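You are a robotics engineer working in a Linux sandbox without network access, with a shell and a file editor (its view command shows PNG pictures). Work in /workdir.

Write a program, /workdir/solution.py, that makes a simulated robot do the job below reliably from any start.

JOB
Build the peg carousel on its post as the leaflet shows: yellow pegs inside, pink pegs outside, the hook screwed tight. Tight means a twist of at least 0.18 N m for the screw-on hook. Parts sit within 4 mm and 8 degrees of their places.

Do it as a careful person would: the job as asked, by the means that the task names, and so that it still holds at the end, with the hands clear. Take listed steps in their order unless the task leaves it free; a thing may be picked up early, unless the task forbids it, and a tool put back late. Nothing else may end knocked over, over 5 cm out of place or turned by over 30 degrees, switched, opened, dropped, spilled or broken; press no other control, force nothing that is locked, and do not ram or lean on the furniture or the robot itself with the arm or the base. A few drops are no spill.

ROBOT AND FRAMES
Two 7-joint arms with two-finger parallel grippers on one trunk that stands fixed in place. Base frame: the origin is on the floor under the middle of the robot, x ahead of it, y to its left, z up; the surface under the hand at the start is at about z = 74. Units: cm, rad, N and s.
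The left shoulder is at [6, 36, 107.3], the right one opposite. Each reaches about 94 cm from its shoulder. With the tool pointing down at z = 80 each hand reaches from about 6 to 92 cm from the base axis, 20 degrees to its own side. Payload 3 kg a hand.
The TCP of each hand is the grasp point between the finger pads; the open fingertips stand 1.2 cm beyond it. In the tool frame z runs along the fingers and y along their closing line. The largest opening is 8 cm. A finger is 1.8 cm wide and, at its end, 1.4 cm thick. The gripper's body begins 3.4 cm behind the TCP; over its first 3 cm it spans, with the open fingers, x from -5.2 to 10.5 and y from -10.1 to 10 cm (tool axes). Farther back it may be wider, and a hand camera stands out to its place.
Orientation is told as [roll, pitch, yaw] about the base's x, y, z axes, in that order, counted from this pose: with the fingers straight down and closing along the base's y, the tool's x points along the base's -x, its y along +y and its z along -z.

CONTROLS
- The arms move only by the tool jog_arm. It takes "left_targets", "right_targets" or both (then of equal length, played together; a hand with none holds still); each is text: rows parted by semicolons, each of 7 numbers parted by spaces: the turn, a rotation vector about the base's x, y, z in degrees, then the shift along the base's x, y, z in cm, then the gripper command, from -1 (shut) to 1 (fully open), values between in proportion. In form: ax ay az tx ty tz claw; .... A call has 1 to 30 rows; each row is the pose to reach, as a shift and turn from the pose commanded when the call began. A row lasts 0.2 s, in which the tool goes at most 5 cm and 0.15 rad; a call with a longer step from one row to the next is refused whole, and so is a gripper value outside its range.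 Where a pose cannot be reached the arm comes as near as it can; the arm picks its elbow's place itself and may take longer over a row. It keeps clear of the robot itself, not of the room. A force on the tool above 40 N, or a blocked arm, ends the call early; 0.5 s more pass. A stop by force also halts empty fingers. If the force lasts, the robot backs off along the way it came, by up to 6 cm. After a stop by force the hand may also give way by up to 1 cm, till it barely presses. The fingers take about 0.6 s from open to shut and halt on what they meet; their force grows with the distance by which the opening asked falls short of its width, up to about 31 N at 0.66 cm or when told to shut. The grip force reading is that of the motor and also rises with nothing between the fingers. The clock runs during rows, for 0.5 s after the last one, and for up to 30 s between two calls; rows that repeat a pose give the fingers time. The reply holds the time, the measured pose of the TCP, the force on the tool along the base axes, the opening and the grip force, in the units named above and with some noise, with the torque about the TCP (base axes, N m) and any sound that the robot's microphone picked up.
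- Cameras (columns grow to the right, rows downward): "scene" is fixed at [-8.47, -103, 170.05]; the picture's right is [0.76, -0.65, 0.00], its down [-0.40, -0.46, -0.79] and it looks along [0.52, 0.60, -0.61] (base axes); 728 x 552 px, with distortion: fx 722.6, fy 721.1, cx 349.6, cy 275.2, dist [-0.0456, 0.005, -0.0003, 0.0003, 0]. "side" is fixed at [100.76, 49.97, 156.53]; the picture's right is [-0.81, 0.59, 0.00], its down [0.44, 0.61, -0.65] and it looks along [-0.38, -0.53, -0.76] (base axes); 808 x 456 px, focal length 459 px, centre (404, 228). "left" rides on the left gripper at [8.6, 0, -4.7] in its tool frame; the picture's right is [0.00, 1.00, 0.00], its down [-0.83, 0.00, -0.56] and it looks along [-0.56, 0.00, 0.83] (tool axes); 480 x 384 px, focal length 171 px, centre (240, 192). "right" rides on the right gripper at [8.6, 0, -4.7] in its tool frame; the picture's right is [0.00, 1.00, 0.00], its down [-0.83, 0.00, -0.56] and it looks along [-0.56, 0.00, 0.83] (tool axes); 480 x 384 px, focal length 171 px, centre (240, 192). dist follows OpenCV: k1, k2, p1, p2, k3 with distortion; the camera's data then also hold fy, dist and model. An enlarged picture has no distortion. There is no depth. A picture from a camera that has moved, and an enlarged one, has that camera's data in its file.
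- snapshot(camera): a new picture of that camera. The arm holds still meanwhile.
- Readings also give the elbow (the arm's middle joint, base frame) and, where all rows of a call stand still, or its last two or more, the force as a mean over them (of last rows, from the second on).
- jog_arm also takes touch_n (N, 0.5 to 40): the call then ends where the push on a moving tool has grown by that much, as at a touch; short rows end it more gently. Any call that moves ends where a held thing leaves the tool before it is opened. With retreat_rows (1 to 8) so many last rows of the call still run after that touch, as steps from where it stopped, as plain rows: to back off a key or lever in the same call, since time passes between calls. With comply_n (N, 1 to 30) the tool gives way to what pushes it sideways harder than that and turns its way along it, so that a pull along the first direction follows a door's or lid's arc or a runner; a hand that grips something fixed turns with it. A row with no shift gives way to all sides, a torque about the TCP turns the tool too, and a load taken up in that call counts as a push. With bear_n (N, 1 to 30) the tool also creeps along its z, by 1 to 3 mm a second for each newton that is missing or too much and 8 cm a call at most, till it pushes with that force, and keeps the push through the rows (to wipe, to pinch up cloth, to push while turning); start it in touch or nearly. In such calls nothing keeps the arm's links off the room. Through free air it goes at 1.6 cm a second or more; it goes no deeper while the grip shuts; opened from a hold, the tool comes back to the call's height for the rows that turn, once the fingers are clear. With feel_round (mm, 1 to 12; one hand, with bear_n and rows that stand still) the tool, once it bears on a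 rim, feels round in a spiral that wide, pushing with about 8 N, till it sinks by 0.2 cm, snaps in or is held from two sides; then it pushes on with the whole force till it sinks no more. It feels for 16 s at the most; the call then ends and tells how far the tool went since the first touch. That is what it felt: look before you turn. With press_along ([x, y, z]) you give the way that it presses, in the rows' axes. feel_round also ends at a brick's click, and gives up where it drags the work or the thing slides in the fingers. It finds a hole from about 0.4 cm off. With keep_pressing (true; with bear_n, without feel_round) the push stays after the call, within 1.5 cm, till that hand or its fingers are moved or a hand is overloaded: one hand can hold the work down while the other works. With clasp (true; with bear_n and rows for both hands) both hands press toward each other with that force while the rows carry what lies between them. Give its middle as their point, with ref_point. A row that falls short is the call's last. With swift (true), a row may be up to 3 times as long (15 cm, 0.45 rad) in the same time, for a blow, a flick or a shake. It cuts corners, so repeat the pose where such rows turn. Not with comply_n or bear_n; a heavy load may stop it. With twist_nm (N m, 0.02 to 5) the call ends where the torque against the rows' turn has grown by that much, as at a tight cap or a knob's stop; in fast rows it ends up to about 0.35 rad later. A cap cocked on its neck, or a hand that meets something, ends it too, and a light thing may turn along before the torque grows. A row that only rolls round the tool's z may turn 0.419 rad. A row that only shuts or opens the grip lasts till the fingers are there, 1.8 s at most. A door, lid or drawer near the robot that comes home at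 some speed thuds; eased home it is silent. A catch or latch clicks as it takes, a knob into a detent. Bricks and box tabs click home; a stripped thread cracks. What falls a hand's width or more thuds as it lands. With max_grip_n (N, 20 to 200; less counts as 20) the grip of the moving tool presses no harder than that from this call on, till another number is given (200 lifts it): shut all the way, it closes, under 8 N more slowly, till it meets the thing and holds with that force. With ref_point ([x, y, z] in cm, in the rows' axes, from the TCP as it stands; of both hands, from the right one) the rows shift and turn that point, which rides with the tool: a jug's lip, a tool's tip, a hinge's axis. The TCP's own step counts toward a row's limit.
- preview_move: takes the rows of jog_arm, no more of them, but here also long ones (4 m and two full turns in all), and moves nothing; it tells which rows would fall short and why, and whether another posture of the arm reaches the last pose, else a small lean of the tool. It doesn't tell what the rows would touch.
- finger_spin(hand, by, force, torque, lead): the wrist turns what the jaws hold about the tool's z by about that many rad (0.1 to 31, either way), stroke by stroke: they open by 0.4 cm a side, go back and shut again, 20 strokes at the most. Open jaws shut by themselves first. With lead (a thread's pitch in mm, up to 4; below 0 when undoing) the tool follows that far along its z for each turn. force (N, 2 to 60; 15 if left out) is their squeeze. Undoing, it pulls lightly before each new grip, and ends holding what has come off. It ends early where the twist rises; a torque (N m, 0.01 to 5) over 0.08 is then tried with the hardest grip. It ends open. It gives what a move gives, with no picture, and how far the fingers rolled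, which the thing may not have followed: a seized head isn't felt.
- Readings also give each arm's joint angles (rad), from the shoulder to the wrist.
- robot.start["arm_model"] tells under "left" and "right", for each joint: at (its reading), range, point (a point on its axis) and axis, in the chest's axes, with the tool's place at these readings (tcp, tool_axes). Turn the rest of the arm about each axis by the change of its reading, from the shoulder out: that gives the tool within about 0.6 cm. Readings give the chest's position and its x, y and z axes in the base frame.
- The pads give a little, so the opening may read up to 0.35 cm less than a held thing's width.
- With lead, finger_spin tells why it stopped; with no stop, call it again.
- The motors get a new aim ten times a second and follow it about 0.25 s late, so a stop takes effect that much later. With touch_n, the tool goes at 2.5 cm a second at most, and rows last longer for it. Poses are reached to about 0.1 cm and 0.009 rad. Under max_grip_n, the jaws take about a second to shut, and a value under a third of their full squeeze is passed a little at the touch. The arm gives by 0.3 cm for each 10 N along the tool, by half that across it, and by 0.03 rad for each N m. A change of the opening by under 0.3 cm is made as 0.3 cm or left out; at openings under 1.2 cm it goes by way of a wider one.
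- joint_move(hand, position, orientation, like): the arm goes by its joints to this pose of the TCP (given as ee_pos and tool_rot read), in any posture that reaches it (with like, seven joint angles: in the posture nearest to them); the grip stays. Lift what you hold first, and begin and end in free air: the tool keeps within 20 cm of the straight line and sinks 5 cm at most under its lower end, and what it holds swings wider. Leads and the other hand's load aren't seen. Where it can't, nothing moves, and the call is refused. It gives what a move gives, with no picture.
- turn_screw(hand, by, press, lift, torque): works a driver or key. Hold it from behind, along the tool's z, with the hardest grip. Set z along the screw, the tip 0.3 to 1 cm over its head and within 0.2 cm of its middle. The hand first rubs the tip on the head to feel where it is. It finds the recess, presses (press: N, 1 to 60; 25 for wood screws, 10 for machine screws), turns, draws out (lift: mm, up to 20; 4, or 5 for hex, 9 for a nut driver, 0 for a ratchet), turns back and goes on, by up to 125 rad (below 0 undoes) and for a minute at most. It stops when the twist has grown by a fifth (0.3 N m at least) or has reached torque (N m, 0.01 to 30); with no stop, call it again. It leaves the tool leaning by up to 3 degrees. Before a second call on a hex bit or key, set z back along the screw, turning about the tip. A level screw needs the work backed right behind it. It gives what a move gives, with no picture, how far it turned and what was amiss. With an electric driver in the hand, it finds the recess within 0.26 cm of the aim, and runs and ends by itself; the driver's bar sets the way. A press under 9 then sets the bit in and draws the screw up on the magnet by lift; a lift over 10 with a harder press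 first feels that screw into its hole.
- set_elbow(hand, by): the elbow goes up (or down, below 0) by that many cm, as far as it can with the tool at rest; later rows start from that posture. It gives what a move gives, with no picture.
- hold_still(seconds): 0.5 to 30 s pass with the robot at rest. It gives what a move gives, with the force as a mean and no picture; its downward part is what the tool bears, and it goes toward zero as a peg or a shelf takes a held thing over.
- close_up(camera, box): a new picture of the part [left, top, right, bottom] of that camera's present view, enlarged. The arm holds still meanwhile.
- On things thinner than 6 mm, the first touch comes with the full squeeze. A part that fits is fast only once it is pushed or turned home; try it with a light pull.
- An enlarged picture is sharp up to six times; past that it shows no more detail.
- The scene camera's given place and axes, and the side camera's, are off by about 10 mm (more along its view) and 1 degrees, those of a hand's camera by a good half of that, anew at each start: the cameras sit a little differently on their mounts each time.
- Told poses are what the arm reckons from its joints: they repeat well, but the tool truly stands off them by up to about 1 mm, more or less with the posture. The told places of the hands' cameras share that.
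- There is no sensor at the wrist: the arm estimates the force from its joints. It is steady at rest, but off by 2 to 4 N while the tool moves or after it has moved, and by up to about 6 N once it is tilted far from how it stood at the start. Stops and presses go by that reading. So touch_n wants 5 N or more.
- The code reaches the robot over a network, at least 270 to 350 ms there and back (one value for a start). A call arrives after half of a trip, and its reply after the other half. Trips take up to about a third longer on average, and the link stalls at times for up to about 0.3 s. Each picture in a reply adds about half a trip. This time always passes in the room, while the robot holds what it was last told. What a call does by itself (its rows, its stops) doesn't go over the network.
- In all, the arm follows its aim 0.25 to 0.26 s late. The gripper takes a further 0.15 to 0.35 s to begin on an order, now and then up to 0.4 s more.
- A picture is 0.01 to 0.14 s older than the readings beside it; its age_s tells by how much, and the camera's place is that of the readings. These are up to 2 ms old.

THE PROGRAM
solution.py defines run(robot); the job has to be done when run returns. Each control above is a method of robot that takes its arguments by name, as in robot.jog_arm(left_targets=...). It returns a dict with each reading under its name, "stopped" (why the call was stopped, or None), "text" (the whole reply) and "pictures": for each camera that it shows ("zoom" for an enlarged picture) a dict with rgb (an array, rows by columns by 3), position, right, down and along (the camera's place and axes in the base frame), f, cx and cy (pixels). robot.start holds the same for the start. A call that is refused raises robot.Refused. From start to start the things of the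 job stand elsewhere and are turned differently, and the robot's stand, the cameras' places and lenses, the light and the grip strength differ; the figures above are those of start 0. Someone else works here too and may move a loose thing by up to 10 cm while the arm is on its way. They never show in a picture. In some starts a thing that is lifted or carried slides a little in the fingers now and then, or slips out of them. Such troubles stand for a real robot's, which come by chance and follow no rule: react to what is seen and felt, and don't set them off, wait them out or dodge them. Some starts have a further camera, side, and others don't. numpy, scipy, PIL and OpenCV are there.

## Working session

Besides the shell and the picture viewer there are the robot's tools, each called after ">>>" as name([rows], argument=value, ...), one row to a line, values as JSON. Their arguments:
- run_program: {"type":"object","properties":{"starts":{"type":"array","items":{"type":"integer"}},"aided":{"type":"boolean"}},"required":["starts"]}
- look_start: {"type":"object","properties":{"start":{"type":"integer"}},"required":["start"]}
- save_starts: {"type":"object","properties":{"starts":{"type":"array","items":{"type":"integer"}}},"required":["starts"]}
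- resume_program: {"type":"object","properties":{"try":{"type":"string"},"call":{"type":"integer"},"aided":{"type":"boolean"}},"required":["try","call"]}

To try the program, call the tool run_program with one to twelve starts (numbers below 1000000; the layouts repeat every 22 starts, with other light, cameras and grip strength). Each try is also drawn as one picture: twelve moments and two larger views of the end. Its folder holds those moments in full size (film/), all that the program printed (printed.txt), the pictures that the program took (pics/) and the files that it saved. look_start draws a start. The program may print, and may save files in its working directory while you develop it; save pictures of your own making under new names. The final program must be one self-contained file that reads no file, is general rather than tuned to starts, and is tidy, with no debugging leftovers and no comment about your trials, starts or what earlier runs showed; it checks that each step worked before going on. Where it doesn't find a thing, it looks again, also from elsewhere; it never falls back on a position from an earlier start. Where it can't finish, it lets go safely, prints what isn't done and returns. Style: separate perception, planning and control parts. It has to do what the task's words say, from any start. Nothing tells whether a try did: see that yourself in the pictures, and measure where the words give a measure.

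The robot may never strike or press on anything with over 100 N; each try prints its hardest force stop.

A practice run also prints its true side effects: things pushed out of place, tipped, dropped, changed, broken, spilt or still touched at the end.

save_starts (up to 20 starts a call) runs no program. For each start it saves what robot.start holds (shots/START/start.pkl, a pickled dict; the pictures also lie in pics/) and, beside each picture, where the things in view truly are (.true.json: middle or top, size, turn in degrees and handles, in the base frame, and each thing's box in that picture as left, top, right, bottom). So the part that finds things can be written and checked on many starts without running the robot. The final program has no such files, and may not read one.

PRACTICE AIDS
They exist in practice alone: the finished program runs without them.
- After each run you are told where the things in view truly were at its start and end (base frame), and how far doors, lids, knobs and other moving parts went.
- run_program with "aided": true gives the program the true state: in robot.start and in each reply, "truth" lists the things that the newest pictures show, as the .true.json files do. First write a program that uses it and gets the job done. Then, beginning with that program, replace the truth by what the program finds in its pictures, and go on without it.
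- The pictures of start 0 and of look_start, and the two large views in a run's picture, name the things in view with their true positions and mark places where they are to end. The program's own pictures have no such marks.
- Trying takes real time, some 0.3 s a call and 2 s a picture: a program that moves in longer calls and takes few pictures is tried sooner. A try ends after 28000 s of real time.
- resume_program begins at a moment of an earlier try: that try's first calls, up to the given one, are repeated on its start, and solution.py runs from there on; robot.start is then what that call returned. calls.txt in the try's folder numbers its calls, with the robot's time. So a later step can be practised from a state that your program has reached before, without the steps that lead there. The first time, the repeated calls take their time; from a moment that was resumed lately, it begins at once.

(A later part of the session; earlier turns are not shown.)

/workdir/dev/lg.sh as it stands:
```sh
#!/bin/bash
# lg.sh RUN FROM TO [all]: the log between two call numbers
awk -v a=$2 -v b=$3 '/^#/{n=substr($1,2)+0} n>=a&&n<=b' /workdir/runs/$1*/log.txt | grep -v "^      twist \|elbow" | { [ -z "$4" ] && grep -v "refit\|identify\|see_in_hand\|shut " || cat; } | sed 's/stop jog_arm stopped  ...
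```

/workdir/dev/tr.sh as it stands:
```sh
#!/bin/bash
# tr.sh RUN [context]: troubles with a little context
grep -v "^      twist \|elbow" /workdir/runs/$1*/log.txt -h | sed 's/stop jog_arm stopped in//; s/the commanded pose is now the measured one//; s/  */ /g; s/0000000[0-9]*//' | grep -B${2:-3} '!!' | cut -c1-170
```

>>> run_program(starts=[116,117,118,119,120,121,122])

```text
start 116: the program ran to its end; ended at 2582 s after 1399 calls; force stops 0; side effects: none; picture: runs/040_start116/film.png
truly, at the start (base frame, cm): carousel hub middle [50.3, 4.0, 77.7], turned -78.0 degrees; carousel arm middle [45.9, -44.6, 75.4], turned 85.0 degrees; carousel arm middle [54.6, -45.8, 75.4], turned -112.0 degrees; carousel arm middle [50.3, -29.6, 75.4], turned 142.0 degrees; carousel arm middle [81.4, -26.4, 75.4], turned 60.0 degrees; carousel arm middle [69.5, -34.4, 75.4], turned -50.0 degrees; carousel arm middle [49.3, -18.1, 75.4], turned 6.0 degrees; swivel peg middle [55.7, 18.1, 74.8], turned 3.0 degrees; swivel peg middle [74.0, -5.5, 74.8], turned -30.0 degrees; swivel peg middle [48.2, 14.2, 74.8], turned -111.0 degrees; swivel peg middle [67.0, 20.1, 74.8], turned 119.0 degrees; swivel peg middle [61.8, -3.0, 74.8], turned 170.0 degrees; swivel peg middle [50.2, 16.6, 74.8], turned 47.0 degrees; swivel peg middle [61.0, 10.0, 78.4], turned -90.0 degrees; swivel peg middle [57.5, -6.7, 74.8], turned -63.0 degrees; swivel peg middle [78.6, -8.7, 74.8], turned -81.0 degrees
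truly, at the end (base frame, cm): carousel hub middle [63.0, -20.0, 86.2], turned -90.0 degrees; carousel arm middle [55.0, -15.5, 86.9], turned 150.0 degrees; carousel arm middle [62.9, -10.8, 86.9], turned 91.0 degrees; carousel arm middle [71.0, -24.6, 86.9], turned -30.0 degrees; carousel arm middle [55.0, -24.6, 86.9], turned -151.0 degrees; carousel arm middle [63.0, -29.2, 86.9], turned -90.0 degrees; carousel arm middle [70.9, -15.4, 86.9], turned 31.0 degrees; swivel peg middle [62.8, -11.3, 84.6], turned 137.0 degrees; swivel peg middle [70.5, -24.4, 84.6], turned 121.0 degrees; swivel peg middle [70.5, -15.7, 84.5], turned 164.0 degrees; swivel peg middle [55.3, -24.3, 84.6], turned -51.0 degrees; swivel peg middle [62.9, -28.8, 84.5], turned -31.0 degrees; swivel peg middle [55.4, -15.8, 84.6], turned -73.0 degrees; swivel peg middle [62.7, -5.9, 84.6], turned -166.0 degrees; swivel peg middle [63.0, -34.2, 84.6], turned -166.0 degrees; swivel peg middle [75.2, -27.1, 84.6], turned -45.0 degrees
undone [] real 2231 s

start 117: the program ran to its end; ended at 2470 s after 1237 calls; force stops 0; side effects: none; picture: runs/040_start117/film.png
truly, at the start (base frame, cm): carousel hub middle [50.3, 9.7, 77.7], turned -155.0 degrees; carousel arm middle [66.9, -47.0, 75.4], turned 52.0 degrees; carousel arm middle [49.2, -31.1, 75.4], turned -23.0 degrees; carousel arm middle [49.4, -55.8, 75.4], turned 83.0 degrees; carousel arm middle [66.6, -30.3, 75.4], turned 78.0 degrees; carousel arm middle [78.3, -26.0, 75.4], turned -89.0 degrees; carousel arm middle [48.9, -17.1, 75.4], turned 177.0 degrees; swivel peg middle [59.1, 28.7, 74.8], turned -130.0 degrees; swivel peg middle [76.9, -11.3, 74.8], turned -83.0 degrees; swivel peg middle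 [75.3, 30.7, 74.8], turned -38.0 degrees; swivel peg middle [65.1, 3.4, 74.8], turned -41.0 degrees; swivel peg middle [60.6, -3.7, 74.8], turned -109.0 degrees; swivel peg middle [67.6, 28.6, 74.8], turned -140.0 degrees; swivel peg middle [72.2, -14.9, 74.8], turned -142.0 degrees; swivel peg middle [77.2, 1.9, 74.8], turned 167.0 degrees; swivel peg middle [66.3, -17.8, 75.9], turned 160.0 degrees
truly, at the end (base frame, cm): carousel hub middle [63.0, -15.0, 86.2], turned -151.0 degrees; carousel arm middle [71.0, -10.3, 86.9], turned 31.0 degrees; carousel arm middle [62.9, -24.2, 86.9], turned -90.0 degrees; carousel arm middle [71.0, -19.6, 86.9], turned -30.0 degrees; carousel arm middle [55.0, -10.4, 86.9], turned 151.0 degrees; carousel arm middle [55.0, -19.6, 86.9], turned -150.0 degrees; carousel arm middle [63.0, -5.8, 86.9], turned 91.0 degrees; swivel peg middle [55.4, -10.7, 84.5], turned -103.0 degrees; swivel peg middle [70.4, -19.4, 84.5], turned -75.0 degrees; swivel peg middle [63.0, -23.6, 84.5], turned 131.0 degrees; swivel peg middle [70.5, -10.7, 84.5], turned -11.0 degrees; swivel peg middle [55.4, -19.4, 84.5], turned -62.0 degrees; swivel peg middle [63.0, -6.3, 84.5], turned 121.0 degrees; swivel peg middle [75.3, -7.7, 84.5], turned 2.0 degrees; swivel peg middle [63.0, -29.2, 84.5], turned -53.0 degrees; swivel peg middle [63.0, -0.8, 84.5], turned 13.0 degrees
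Trying again: the left hand has no free way.
Trying again: the pink peg isn't in the left hand.
Trying again: the pink peg isn't in the right hand.
undone [] real 2036 s

start 118: the program ran to its end; ended at 4951 s after 2175 calls; force stops 0; side effects: pc peg7 on the floor; picture: runs/040_start118/film.png
truly, at the start (base frame, cm): carousel hub middle [54.7, 11.5, 77.7], turned 141.0 degrees; carousel arm middle [61.9, -33.1, 75.4], turned 139.0 degrees; carousel arm middle [53.8, -48.6, 75.4], turned 67.0 degrees; carousel arm middle [87.0, -41.2, 75.4], turned -90.0 degrees; carousel arm middle [54.4, -20.9, 75.4], turned -152.0 degrees; carousel arm middle [85.9, -12.6, 75.4], turned -86.0 degrees; carousel arm middle [60.3, -5.9, 75.4], turned -112.0 degrees; swivel peg middle [74.3, -0.3, 74.9], turned 74.0 degrees; swivel peg middle [79.6, 28.5, 74.8], turned 84.0 degrees; swivel peg middle [62.4, 25.3, 74.8], turned -143.0 degrees; swivel peg middle [88.8, 7.1, 74.8], turned 5.0 degrees; swivel peg middle [76.1, -8.9, 74.8], turned 89.0 degrees; swivel peg middle [68.2, -1.7, 74.8], turned 26.0 degrees; swivel peg middle [75.4, 25.2, 75.7], turned -4.0 degrees; swivel peg middle [73.4, -10.7, 74.9], turned -117.0 degrees; swivel peg middle [46.1, -4.6, 74.7], turned 80.0 degrees
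truly, at the end (base frame, cm): carousel hub middle [68.0, -15.0, 86.2], turned 90.0 degrees; carousel arm middle [68.0, -24.3, 86.9], turned -90.0 degrees; carousel arm middle [76.0, -10.4, 86.9], turned 30.0 degrees; carousel arm middle [60.0, -19.7, 86.9], turned -150.0 degrees; carousel arm middle [60.0, -10.4, 86.9], turned 150.0 degrees; carousel arm middle [76.0, -19.5, 86.9], turned -29.0 degrees; carousel arm middle [67.9, -5.8, 86.9], turned 91.0 degrees; swivel peg middle [60.5, -10.7, 84.5], turned 73.0 degrees; swivel peg middle [75.4, -10.6, 84.5], turned -26.0 degrees; swivel peg middle [75.5, -19.4, 84.6], turned -60.0 degrees; swivel peg middle [93.1, 24.6, 74.8], turned 44.0 degrees; swivel peg middle [67.9, -6.3, 84.6], turned -174.0 degrees; swivel peg middle [67.9, -23.9, 84.6], turned -38.0 degrees; swivel peg middle [71.7, 33.3, 74.9], turned 133.0 degrees; swivel peg middle [9.6, -72.3, 0.8], turned 111.0 degrees; swivel peg middle [59.7, 33.4, 74.8], turned 90.0 degrees
Trying again: the arm isn't in the right hand.
Trying again: the pink peg isn't in the left hand.
Trying again: the arm isn't in the right hand.
Trying again: the yellow peg isn't in the left hand.
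Trying again: the yellow peg can't be made out in the right hand.
Trying again: the yellow peg isn't in the left hand.
Trying again: no yellow peg can be gripped.
Trying again: no yellow peg can be gripped.
Trying again: the yellow peg can't be gripped as planned.
Trying again: no yellow peg can be gripped.
Trying again: no yellow peg can be gripped.
Trying again: no yellow peg can be gripped.
Trying again: no yellow peg can be gripped.
Trying again: no yellow peg can be gripped.
Trying again: no yellow peg can be gripped.
Trying again: no yellow peg can be gripped.
Trying again: no yellow peg can be gripped.
Trying again: no yellow peg can be gripped.
undone ['1 x yellow peg to mount', '6 x pink peg to mount'] real 3678 s

start 119: the program ran to its end; ended at 2297 s after 1194 calls; force stops 0; side effects: none; picture: runs/040_start119/film.png
truly, at the start (base frame, cm): carousel hub middle [60.1, -11.9, 77.7], turned 162.0 degrees; carousel arm middle [35.0, -22.7, 75.4], turned 68.0 degrees; carousel arm middle [72.8, -15.5, 75.4], turned 62.0 degrees; carousel arm middle [44.9, -32.8, 75.4], turned -84.0 degrees; carousel arm middle [67.4, -32.3, 75.4], turned -166.0 degrees; carousel arm middle [50.2, -55.5, 75.4], turned 123.0 degrees; carousel arm middle [37.9, -7.4, 75.4], turned -97.0 degrees; swivel peg middle [56.3, 29.4, 74.8], turned 79.0 degrees; swivel peg middle [40.3, 22.8, 74.8], turned -76.0 degrees; swivel peg middle [69.6, 2.3, 74.8], turned 31.0 degrees; swivel peg middle [38.4, 18.4, 74.8], turned -65.0 degrees; swivel peg middle [52.6, 34.5, 74.8], turned 78.0 degrees; swivel peg middle [35.5, 11.0, 74.8], turned 98.0 degrees; swivel peg middle [48.2, 8.5, 74.8], turned 61.0 degrees; swivel peg middle [71.9, 8.0, 74.8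], turned 73.0 degrees; swivel peg middle [69.3, 18.9, 74.8], turned 179.0 degrees
truly, at the end (base frame, cm): carousel hub middle [53.0, -10.0, 86.2], turned -150.0 degrees; carousel arm middle [53.0, -19.2, 86.9], turned -90.0 degrees; carousel arm middle [45.0, -5.4, 86.9], turned 151.0 degrees; carousel arm middle [61.0, -14.5, 86.9], turned -29.0 degrees; carousel arm middle [61.0, -5.3, 86.9], turned 31.0 degrees; carousel arm middle [45.0, -14.7, 86.9], turned -150.0 degrees; carousel arm middle [52.9, -0.8, 86.9], turned 91.0 degrees; swivel peg middle [45.5, -5.7, 84.5], turned -104.0 degrees; swivel peg middle [53.1, -1.3, 84.5], turned 150.0 degrees; swivel peg middle [53.0, -18.6, 84.5], turned 135.0 degrees; swivel peg middle [60.5, -14.3, 84.5], turned 15.0 degrees; swivel peg middle [45.4, -14.6, 84.5], turned -14.0 degrees; swivel peg middle [60.5, -5.4, 84.5], turned 166.0 degrees; swivel peg middle [65.3, -17.0, 84.5], turned -44.0 degrees; swivel peg middle [40.6, -3.0, 84.5], turned -46.0 degrees; swivel peg middle [40.7, -17.2, 84.5], turned 96.0 degrees
undone [] real 1977 s

start 120: the program ran to its end; ended at 2611 s after 1344 calls; force stops 0; side effects: none; picture: runs/040_start120/film.png
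truly, at the start (base frame, cm): carousel hub middle [55.3, -8.9, 77.7], turned -6.0 degrees; carousel arm middle [27.1, -35.9, 75.4], turned 49.0 degrees; carousel arm middle [33.3, -60.5, 75.4], turned 152.0 degrees; carousel arm middle [48.5, -43.8, 75.4], turned -99.0 degrees; carousel arm middle [54.4, -22.8, 75.4], turned -116.0 degrees; carousel arm middle [36.3, -33.1, 75.4], turned -96.0 degrees; carousel arm middle [26.4, -20.4, 75.4], turned -88.0 degrees; swivel peg middle [23.5, -1.7, 74.8], turned -53.0 degrees; swivel peg middle [64.7, 19.5, 74.8], turned 4.0 degrees; swivel peg middle [27.0, -8.9, 74.8], turned -130.0 degrees; swivel peg middle [44.2, 24.6, 74.8], turned -81.0 degrees; swivel peg middle [31.4, 14.6, 74.8], turned 90.0 degrees; swivel peg middle [35.5, -1.7, 74.8], turned -159.0 degrees; swivel peg middle [59.6, 4.9, 74.8], turned 174.0 degrees; swivel peg middle [32.1, -9.9, 74.8], turned -40.0 degrees; swivel peg middle [39.1, -9.9, 74.8], turned 65.0 degrees
truly, at the end (base frame, cm): carousel hub middle [43.0, -20.0, 86.2], turned -31.0 degrees; carousel arm middle [43.0, -29.2, 86.9], turned -89.0 degrees; carousel arm middle [50.9, -24.8, 86.9], turned -31.0 degrees; carousel arm middle [43.2, -10.8, 86.9], turned 89.0 degrees; carousel arm middle [51.0, -15.4, 86.9], turned 30.0 degrees; carousel arm middle [35.0, -15.4, 86.9], turned 151.0 degrees; carousel arm middle [35.0, -24.5, 86.9], turned -151.0 degrees; swivel peg middle [50.3, -24.6, 84.5], turned 103.0 degrees; swivel peg middle [50.6, -15.8, 84.6], turned 153.0 degrees; swivel peg middle [43.1, -11.3, 84.5], turned -124.0 degrees; swivel peg middle [35.5, -24.3, 84.5], turned -104.0 degrees; swivel peg middle [35.5, -15.6, 84.6], turned -74.0 degrees; swivel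 peg middle [43.1, -28.7, 84.5], turned -132.0 degrees; swivel peg middle [30.7, -13.0, 84.6], turned 93.0 degrees; swivel peg middle [30.4, -26.9, 84.6], turned 70.0 degrees; swivel peg middle [55.1, -27.5, 84.6], turned -31.0 degrees
Trying again: the fingers met something on the way to the arm.
Trying again: the arm can't be gripped as planned.
Trying again: the arm doesn't go on.
Trying again: the arm doesn't go on.
undone [] real 2251 s

start 121: the program ran to its end; ended at 2662 s after 1392 calls; force stops 0; side effects: none; picture: runs/040_start121/film.png
truly, at the start (base frame, cm): carousel hub middle [47.6, 6.9, 77.7], turned -180.0 degrees; carousel arm middle [47.1, -28.9, 75.4], turned 145.0 degrees; carousel arm middle [67.1, -58.3, 75.4], turned -114.0 degrees; carousel arm middle [44.6, -41.8, 75.4], turned 162.0 degrees; carousel arm middle [62.2, -33.7, 75.4], turned -167.0 degrees; carousel arm middle [67.9, -42.0, 75.4], turned 171.0 degrees; carousel arm middle [44.9, -6.7, 75.4], turned -162.0 degrees; swivel peg middle [79.3, 10.4, 74.8], turned 35.0 degrees; swivel peg middle [38.5, 0.9, 74.8], turned -134.0 degrees; swivel peg middle [71.4, -14.3, 74.8], turned 28.0 degrees; swivel peg middle [75.7, -0.1, 74.8], turned -25.0 degrees; swivel peg middle [67.1, -27.9, 74.8], turned 93.0 degrees; swivel peg middle [63.0, -25.7, 74.9], turned -112.0 degrees; swivel peg middle [57.3, -5.1, 74.8], turned 168.0 degrees; swivel peg middle [70.7, -19.8, 74.8], turned 60.0 degrees; swivel peg middle [70.2, -4.3, 74.8], turned 48.0 degrees
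truly, at the end (base frame, cm): carousel hub middle [58.0, -20.0, 86.2], turned 91.0 degrees; carousel arm middle [66.0, -15.3, 86.9], turned 30.0 degrees; carousel arm middle [49.9, -15.5, 86.9], turned 151.0 degrees; carousel arm middle [66.0, -24.7, 86.9], turned -31.0 degrees; carousel arm middle [58.0, -29.2, 86.9], turned -90.0 degrees; carousel arm middle [57.8, -10.8, 86.9], turned 91.0 degrees; carousel arm middle [50.0, -24.6, 86.9], turned -150.0 degrees; swivel peg middle [65.5, -24.4, 84.5], turned 117.0 degrees; swivel peg middle [57.8, -11.4, 84.5], turned 135.0 degrees; swivel peg middle [50.3, -15.8, 84.5], turned -174.0 degrees; swivel peg middle [57.9, -28.8, 84.5], turned -49.0 degrees; swivel peg middle [65.5, -15.6, 84.5], turned 165.0 degrees; swivel peg middle [50.5, -24.3, 84.5], turned -124.0 degrees; swivel peg middle [57.6, -5.8, 84.5], turned -176.0 degrees; swivel peg middle [58.0, -34.2, 84.5], turned 147.0 degrees; swivel peg middle [70.2, -27.2, 84.5], turned -1.0 degrees
Trying again: the hub isn't in the right hand.
Trying again: the fingers met something on the way to the hub.
Trying again: the hub isn't in the right hand.
Trying again: the arm isn't in the right hand.
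undone [] real 2191 s

start 122: the program ran to its end; ended at 2330 s after 1192 calls; force stops 0; side effects: none; picture: runs/040_start122/film.png
truly, at the start (base frame, cm): carousel hub middle [52.6, -10.5, 77.7], turned -62.0 degrees; carousel arm middle [42.8, -60.0, 75.4], turned -63.0 degrees; carousel arm middle [51.3, -45.2, 75.4], turned -179.0 degrees; carousel arm middle [56.8, -33.0, 75.4], turned 8.0 degrees; carousel arm middle [77.8, -58.5, 75.4], turned 95.0 degrees; carousel arm middle [64.2, -46.6, 75.4], turned -62.0 degrees; carousel arm middle [41.1, -27.0, 75.4], turned 97.0 degrees; swivel peg middle [56.8, -20.3, 75.7], turned -65.0 degrees; swivel peg middle [70.6, -23.9, 74.8], turned -59.0 degrees; swivel peg middle [39.8, 2.4, 74.8], turned -55.0 degrees; swivel peg middle [67.2, -5.2, 74.8], turned 63.0 degrees; swivel peg middle [71.2, 5.0, 78.4], turned 14.0 degrees; swivel peg middle [75.9, -26.2, 74.8], turned -100.0 degrees; swivel peg middle [42.7, -1.4, 74.8], turned 141.0 degrees; swivel peg middle [69.8, 17.8, 74.8], turned -176.0 degrees; swivel peg middle [63.7, -24.1, 74.8], turned 176.0 degrees
truly, at the end (base frame, cm): carousel hub middle [58.0, -25.0, 86.2], turned -90.0 degrees; carousel arm middle [66.0, -29.6, 86.9], turned -30.0 degrees; carousel arm middle [58.0, -15.8, 86.9], turned 90.0 degrees; carousel arm middle [66.1, -20.5, 86.9], turned 29.0 degrees; carousel arm middle [50.1, -20.4, 86.9], turned 150.0 degrees; carousel arm middle [50.1, -29.6, 86.9], turned -150.0 degrees; carousel arm middle [58.0, -34.2, 86.9], turned -90.0 degrees; swivel peg middle [50.6, -20.6, 84.5], turned -153.0 degrees; swivel peg middle [65.5, -29.4, 84.5], turned 24.0 degrees; swivel peg middle [65.6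, -20.7, 84.5], turned -74.0 degrees; swivel peg middle [50.5, -29.3, 84.5], turned -8.0 degrees; swivel peg middle [58.1, -33.7, 84.5], turned 136.0 degrees; swivel peg middle [58.1, -16.3, 84.5], turned 148.0 degrees; swivel peg middle [57.9, -10.8, 84.6], turned 179.0 degrees; swivel peg middle [57.9, -39.2, 84.5], turned -60.0 degrees; swivel peg middle [70.5, -17.9, 84.5], turned -74.0 degrees
undone [] real 1995 s
```

```bash
cd /workdir; dev/tr.sh 040_start118 5 | grep -v "refit" | head -70; python dev/drops.py 40
```

```text
 #51 identify yellow peg True agree 0.97 at [ 62.66 -41.44 74.88] axis [ 0.49 -0.86 0.12] moved [ 0.08 -0.06 -0.04]
#51 t121 r205 pick right arm site(4, 0, 0.6) [ 55.99 -20.15 75.35] tilt0 open4.5 cost0.04
 #54 identify arm True agree 1.00 at [ 54.51 -20.96 75.44] axis [0.01 0. 1. ] moved [0.04 0. 0.01]
 shut 2.66 force 22.1 [1.4 0.1 1.2]
 #58 row 4 (right hand): the held thing left the tool; ([60.6, -20.2, 82.0], [1.0, -1.0, -2.0])
 !! the arm isn't in the right hand
--
#489 t988 r885 push left yellow peg [87.68 8.72 74.84] from [85.99 5.96 81.1 ] by [-0.02 19.73 0. ] tilt23 cost3.84
#489 t988 r885 look_again yellow peg [87.68 8.72 74.84] ['left']
 #493 identify yellow peg True agree 0.96 at [87.65 8.84 74.89] axis [ 0.25 -0.96 0.12] moved [0.01 0.14 0.04]
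 #500 row 1 (left hand): the held thing left the tool; ([86.0, 21.0, 81.1], [-2.0, -1.0, -1.0])
#501 t1013 r904 search
 !! the pink peg isn't in the left hand
--
 #621 identify arm True agree 0.99 at [ 62.18 -74.15 75.44] axis [-0. -0. 1.] moved [ 0.06 -0.06 0.08]
 shut 2.66 force 22.0 [-0.9 0.1 1.5]
#626 t1259 r1093 mount on hub [ 61.62 -18.6 87.05] tilt1 cost0.31
 #628 row 8 (right hand): the held thing left the tool; ([62.8, -61.0, 83.8], [-1.0, -0.0, 0.0])
 sound thud
 !! the arm isn't in the right hand
--
 #1143 identify yellow peg True agree 0.97 at [89.69 11.7 74.91] axis [ 0.25 -0.96 0.11] moved [ 0.03 -0.02 -0.04]
#1151 t2362 r2009 search
 #1175 row 29 (left hand): the held thing left the tool; ([61.5, 7.0, 90.7], [2.0, 3.0, 1.0])
 sound thud
 !! the yellow peg isn't in the left hand
--
 #1235 identify yellow peg True agree 0.90 at [ 75.69 -19.49 84.67] axis [ 0. -0. 1.] moved [ 0.04 -0.13 -0. ]
 shut 2.09 force 22.0 [-0.2 -2. 0.4]
#1240 t2584 r2165 push right yellow peg [63.17 4.81 74.88] from [65.56 2.45 81.19] by [-6.18 6.17 0. ] tilt13 cost1.28
#1240 t2584 r2165 look_again yellow peg [63.17 4.81 74.88] ['right']
 #1244 identify yellow peg True agree 0.96 at [63.22 4.73 74.96] axis [ 0.64 -0.77 0.09] moved [ 0.06 -0.08 0. ]
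 !! the yellow peg can't be made out in the right hand
--
#1378 t2895 r2417 pick left yellow peg site(0, 0, -4.3) [55.98 9.85 75.52] tilt15 open2.9 cost0.90
 #1385 identify yellow peg True agree 0.97 at [56.64 9.36 74.84] axis [ 0.75 -0.65 0.08] moved [-0.03 -0.02 -0.12]
 shut 0.85 force 22.3 [-1.5 1.1 1.6]
 #1389 row 3 (left hand): the held thing left the tool; ([58.3, 10.0, 82.4], [-2.0, 0.0, 1.0])
 !! the yellow peg isn't in the left hand
--
#1743 t3770 r3077 search
#1792 t3905 r3147 pick left yellow peg site(0, 0, -4.3) [92.56 25.06 75.59] tilt30 open7.9 cost4.99
 #1798 identify yellow peg True agree 0.98 at [93.16 24.46 74.86] axis [ 0.7 -0.7 0.1] moved [ 0. 0. -0.]
 #1801 identify yellow peg True agree 0.97 at [93.14 24.45 74.87] axis [ 0.71 -0.7 0.1 ] moved [0. 0. 0.01]
 #1804 identify yellow peg True agree 0.96 at [93.17 24.46 74.87] axis [ 0.71 -0.7 0.11] moved [0.03 0.01 0.01]
 !! the yellow peg can't be gripped as planned
arm 3 far pct50/90/max [4.2 4.4 4.5] nan 0
    pick:h8/m15/d3 pick:h8/m35/d4 moun:h10/m17/d4
hub 2 far pct50/90/max [11.7 15.3 16.2] nan 0
    moun:h18/m19/d16 moun:h20/m26/d7
peg 4 far pct50/90/max [ 6.2 13.  14.7] nan 1
    look:h7/m31/dnan pick:h8/m12/d1 sear:h17/m16/d6 hand:h26/m25/d15
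3 runs with drops
```

```bash
cd /workdir; dev/lg.sh 040_start118 440 560 | head -40; echo ....; dev/lg.sh 040_start118 1080 1480 | head -90
```

```text
#444 t911 search
#447 t914 push left yellow peg [84.34 7.04 74.84] from [81.81 1.8 80.89] by [-0. 3.73 0. ] tilt23 cost4.30
#447 t914 look_again yellow peg [84.34 7.04 74.84] ['left']
#458 t933 search
#461 t938 push left yellow peg [84.37 10.22 74.83] from [84.48 17.36 80.96] by [ 0. -3.73 0. ] tilt23 cost6.69
#461 t938 look_again yellow peg [84.37 10.22 74.83] ['left']
#472 t958 search
#475 t961 push left yellow peg [84.55 7.73 74.84] from [79.12 4.78 79.62] by [3.65 1.51 0. ] tilt40 cost4.74
#475 t961 look_again yellow peg [84.55 7.73 74.84] ['left']
#486 t984 search
#489 t988 push left yellow peg [87.68 8.72 74.84] from [85.99 5.96 81.1 ] by [-0.02 19.73 0. ] tilt23 cost3.84
#489 t988 look_again yellow peg [87.68 8.72 74.84] ['left']
 #500 row 1 (left hand): the held thing left the tool; ([86.0, 21.0, 81.1], [-2.0, -1.0, -1.0])
#501 t1013 search
 !! the pink peg isn't in the left hand
#504 t1019 search
#513 t1052 pick right hub site(0, 0, 6.6) [54.66 11.48 81.28] tilt0 open3.4 cost0.04
#525 t1088 mount on post [ 68. -15.18 89.82] tilt1 cost0.02
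#536 t1103 pick right arm site(4, 0, 0.6) [ 74.54 -40.12 75.35] tilt0 open4.5 cost0.08
#544 t1117 mount on hub [68.14 -7.58 86.83] tilt0 cost0.14
#556 t1136 pick right arm site(4, 0, 0.6) [ 53.07 -50.29 75.35] tilt0 open4.5 cost0.04
....
#1081 t2216 pick left yellow peg site(0, 0, -3.1) [70.16 40.78 75.7 ] tilt15 open3.4 cost0.33
#1092 t2233 hand_over to right [0. 0. 0.05] [67.27 6.62 92.64]
#1107 t2260 mount on arm [ 75.68 -19.59 88.2 ] tilt2 cost0.04
#1120 t2285 look_again yellow peg [89.75 11.7 74.84]
#1127 t2304 look_again pink peg [90.28 19.8 74.84]
#1131 t2309 pick left yellow peg site(0, 0, -0.6) [ 60.42 -10.57 88.05] tilt0 open4.0 cost0.23
#1139 t2333 push left yellow peg [89.67 11.72 74.95] from [87.23 7.66 80.87] by [-0.02 19.73 0. ] tilt23 cost3.89
#1139 t2333 look_again yellow peg [89.67 11.72 74.95] ['left']
#1151 t2362 search
 #1175 row 29 (left hand): the held thing left the tool; ([61.5, 7.0, 90.7], [2.0, 3.0, 1.0])
 sound thud
 !! the yellow peg isn't in the left hand
#1177 t2424 search
#1219 t2525 look_again yellow peg [91.49 13.32 74.84]
#1225 t2542 look_again yellow peg [63.22 4.79 74.84]
#1229 t2551 pick right yellow peg site(0, 0, -0.6) [ 75.66 -19.38 88.12] tilt0 open4.0 cost0.16
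#1240 t2584 push right yellow peg [63.17 4.81 74.88] from [65.56 2.45 81.19] by [-6.18 6.17 0. ] tilt13 cost1.28
#1240 t2584 look_again yellow peg [63.17 4.81 74.88] ['right']
 !! the yellow peg can't be made out in the right hand
#1247 t2598 put_down right yellow peg site(0, 0, -0.6) [53.77 10.59 78.54] tilt54 open3.6 cost0.58
#1255 t2616 pick right yellow peg site(0, 0, -0.6) [ 60.4 -19.65 88.07] tilt0 open4.0 cost0.20
#1263 t2638 push right yellow peg [63.22 4.73 74.96] from [65.53 2.3 81.07] by [-6.18 6.17 0. ] tilt13 cost1.28
#1263 t2638 look_again yellow peg [63.22 4.73 74.96] ['right']
#1274 t2661 search
#1309 t2748 mount on arm [ 75.79 -19.43 88.05] tilt1 cost0.04
#1320 t2769 pick left yellow peg site(0, 0, -3.45) [54.93 7.52 75.42] tilt0 open8.0 cost1.31
#1332 t2804 put_down left yellow peg site(0, 0, -3.45) [57.46 41.04 75.46] tilt1 open8.0 cost0.16
#1342 t2823 pick left yellow peg site(0, 0, -2.75) [57.85 41.59 75.55] tilt0 open3.4 cost0.08
#1350 t2838 hand_over to right [0. 0. 0.22] [67.36 6.98 92.79]
#1365 t2868 mount on arm [ 75.81 -10.67 88.09] tilt15 cost0.29
#1378 t2895 pick left yellow peg site(0, 0, -4.3) [55.98 9.85 75.52] tilt15 open2.9 cost0.90
 #1389 row 3 (left hand): the held thing left the tool; ([58.3, 10.0, 82.4], [-2.0, 0.0, 1.0])
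 !! the yellow peg isn't in the left hand
#1391 t2927 search
#1437 t3040 pick left yellow peg site(0, 0, -3.1) [56.42 10.42 75.65] tilt15 open3.4 cost0.59
#1447 t3066 hand_over to right [0. 0. 0.05] [66.61 6.59 92.61]
#1463 t3097 mount on arm [ 60.33 -10.61 88.23] tilt2 cost0.06
#1474 t3119 pick left yellow peg site(0, 0, -0.6) [ 60.53 -10.63 88.1 ] tilt0 open4.0 cost0.27
```

View /workdir/runs/040_start118/film.png

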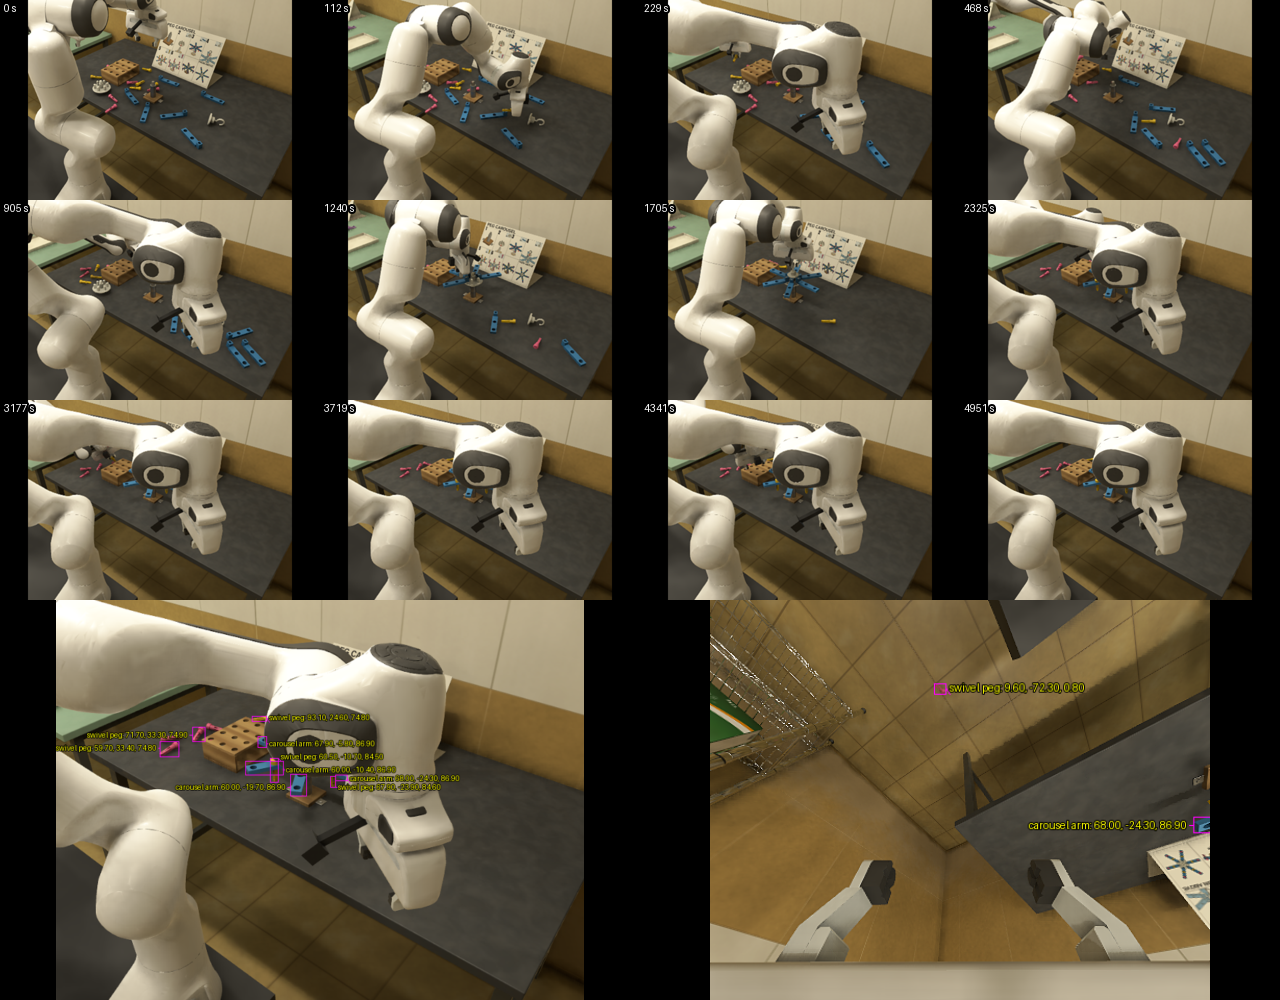

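```bash
cd /workdir; wc -l src/*.py; ls runs | tail -12
```

```text
   288 src/a_geometry.py
   116 src/b_shapes.py
   377 src/c_fit.py
   537 src/d_find.py
   176 src/e_kinematics.py
   185 src/f_room.py
   805 src/g_plan.py
   139 src/h_control.py
   539 src/i_skills.py
   180 src/j_job.py
  3342 total
039_start112
039_start113
039_start114
039_start115
039_start128
040_start116
040_start117
040_start118
040_start119
040_start120
040_start121
040_start122
```

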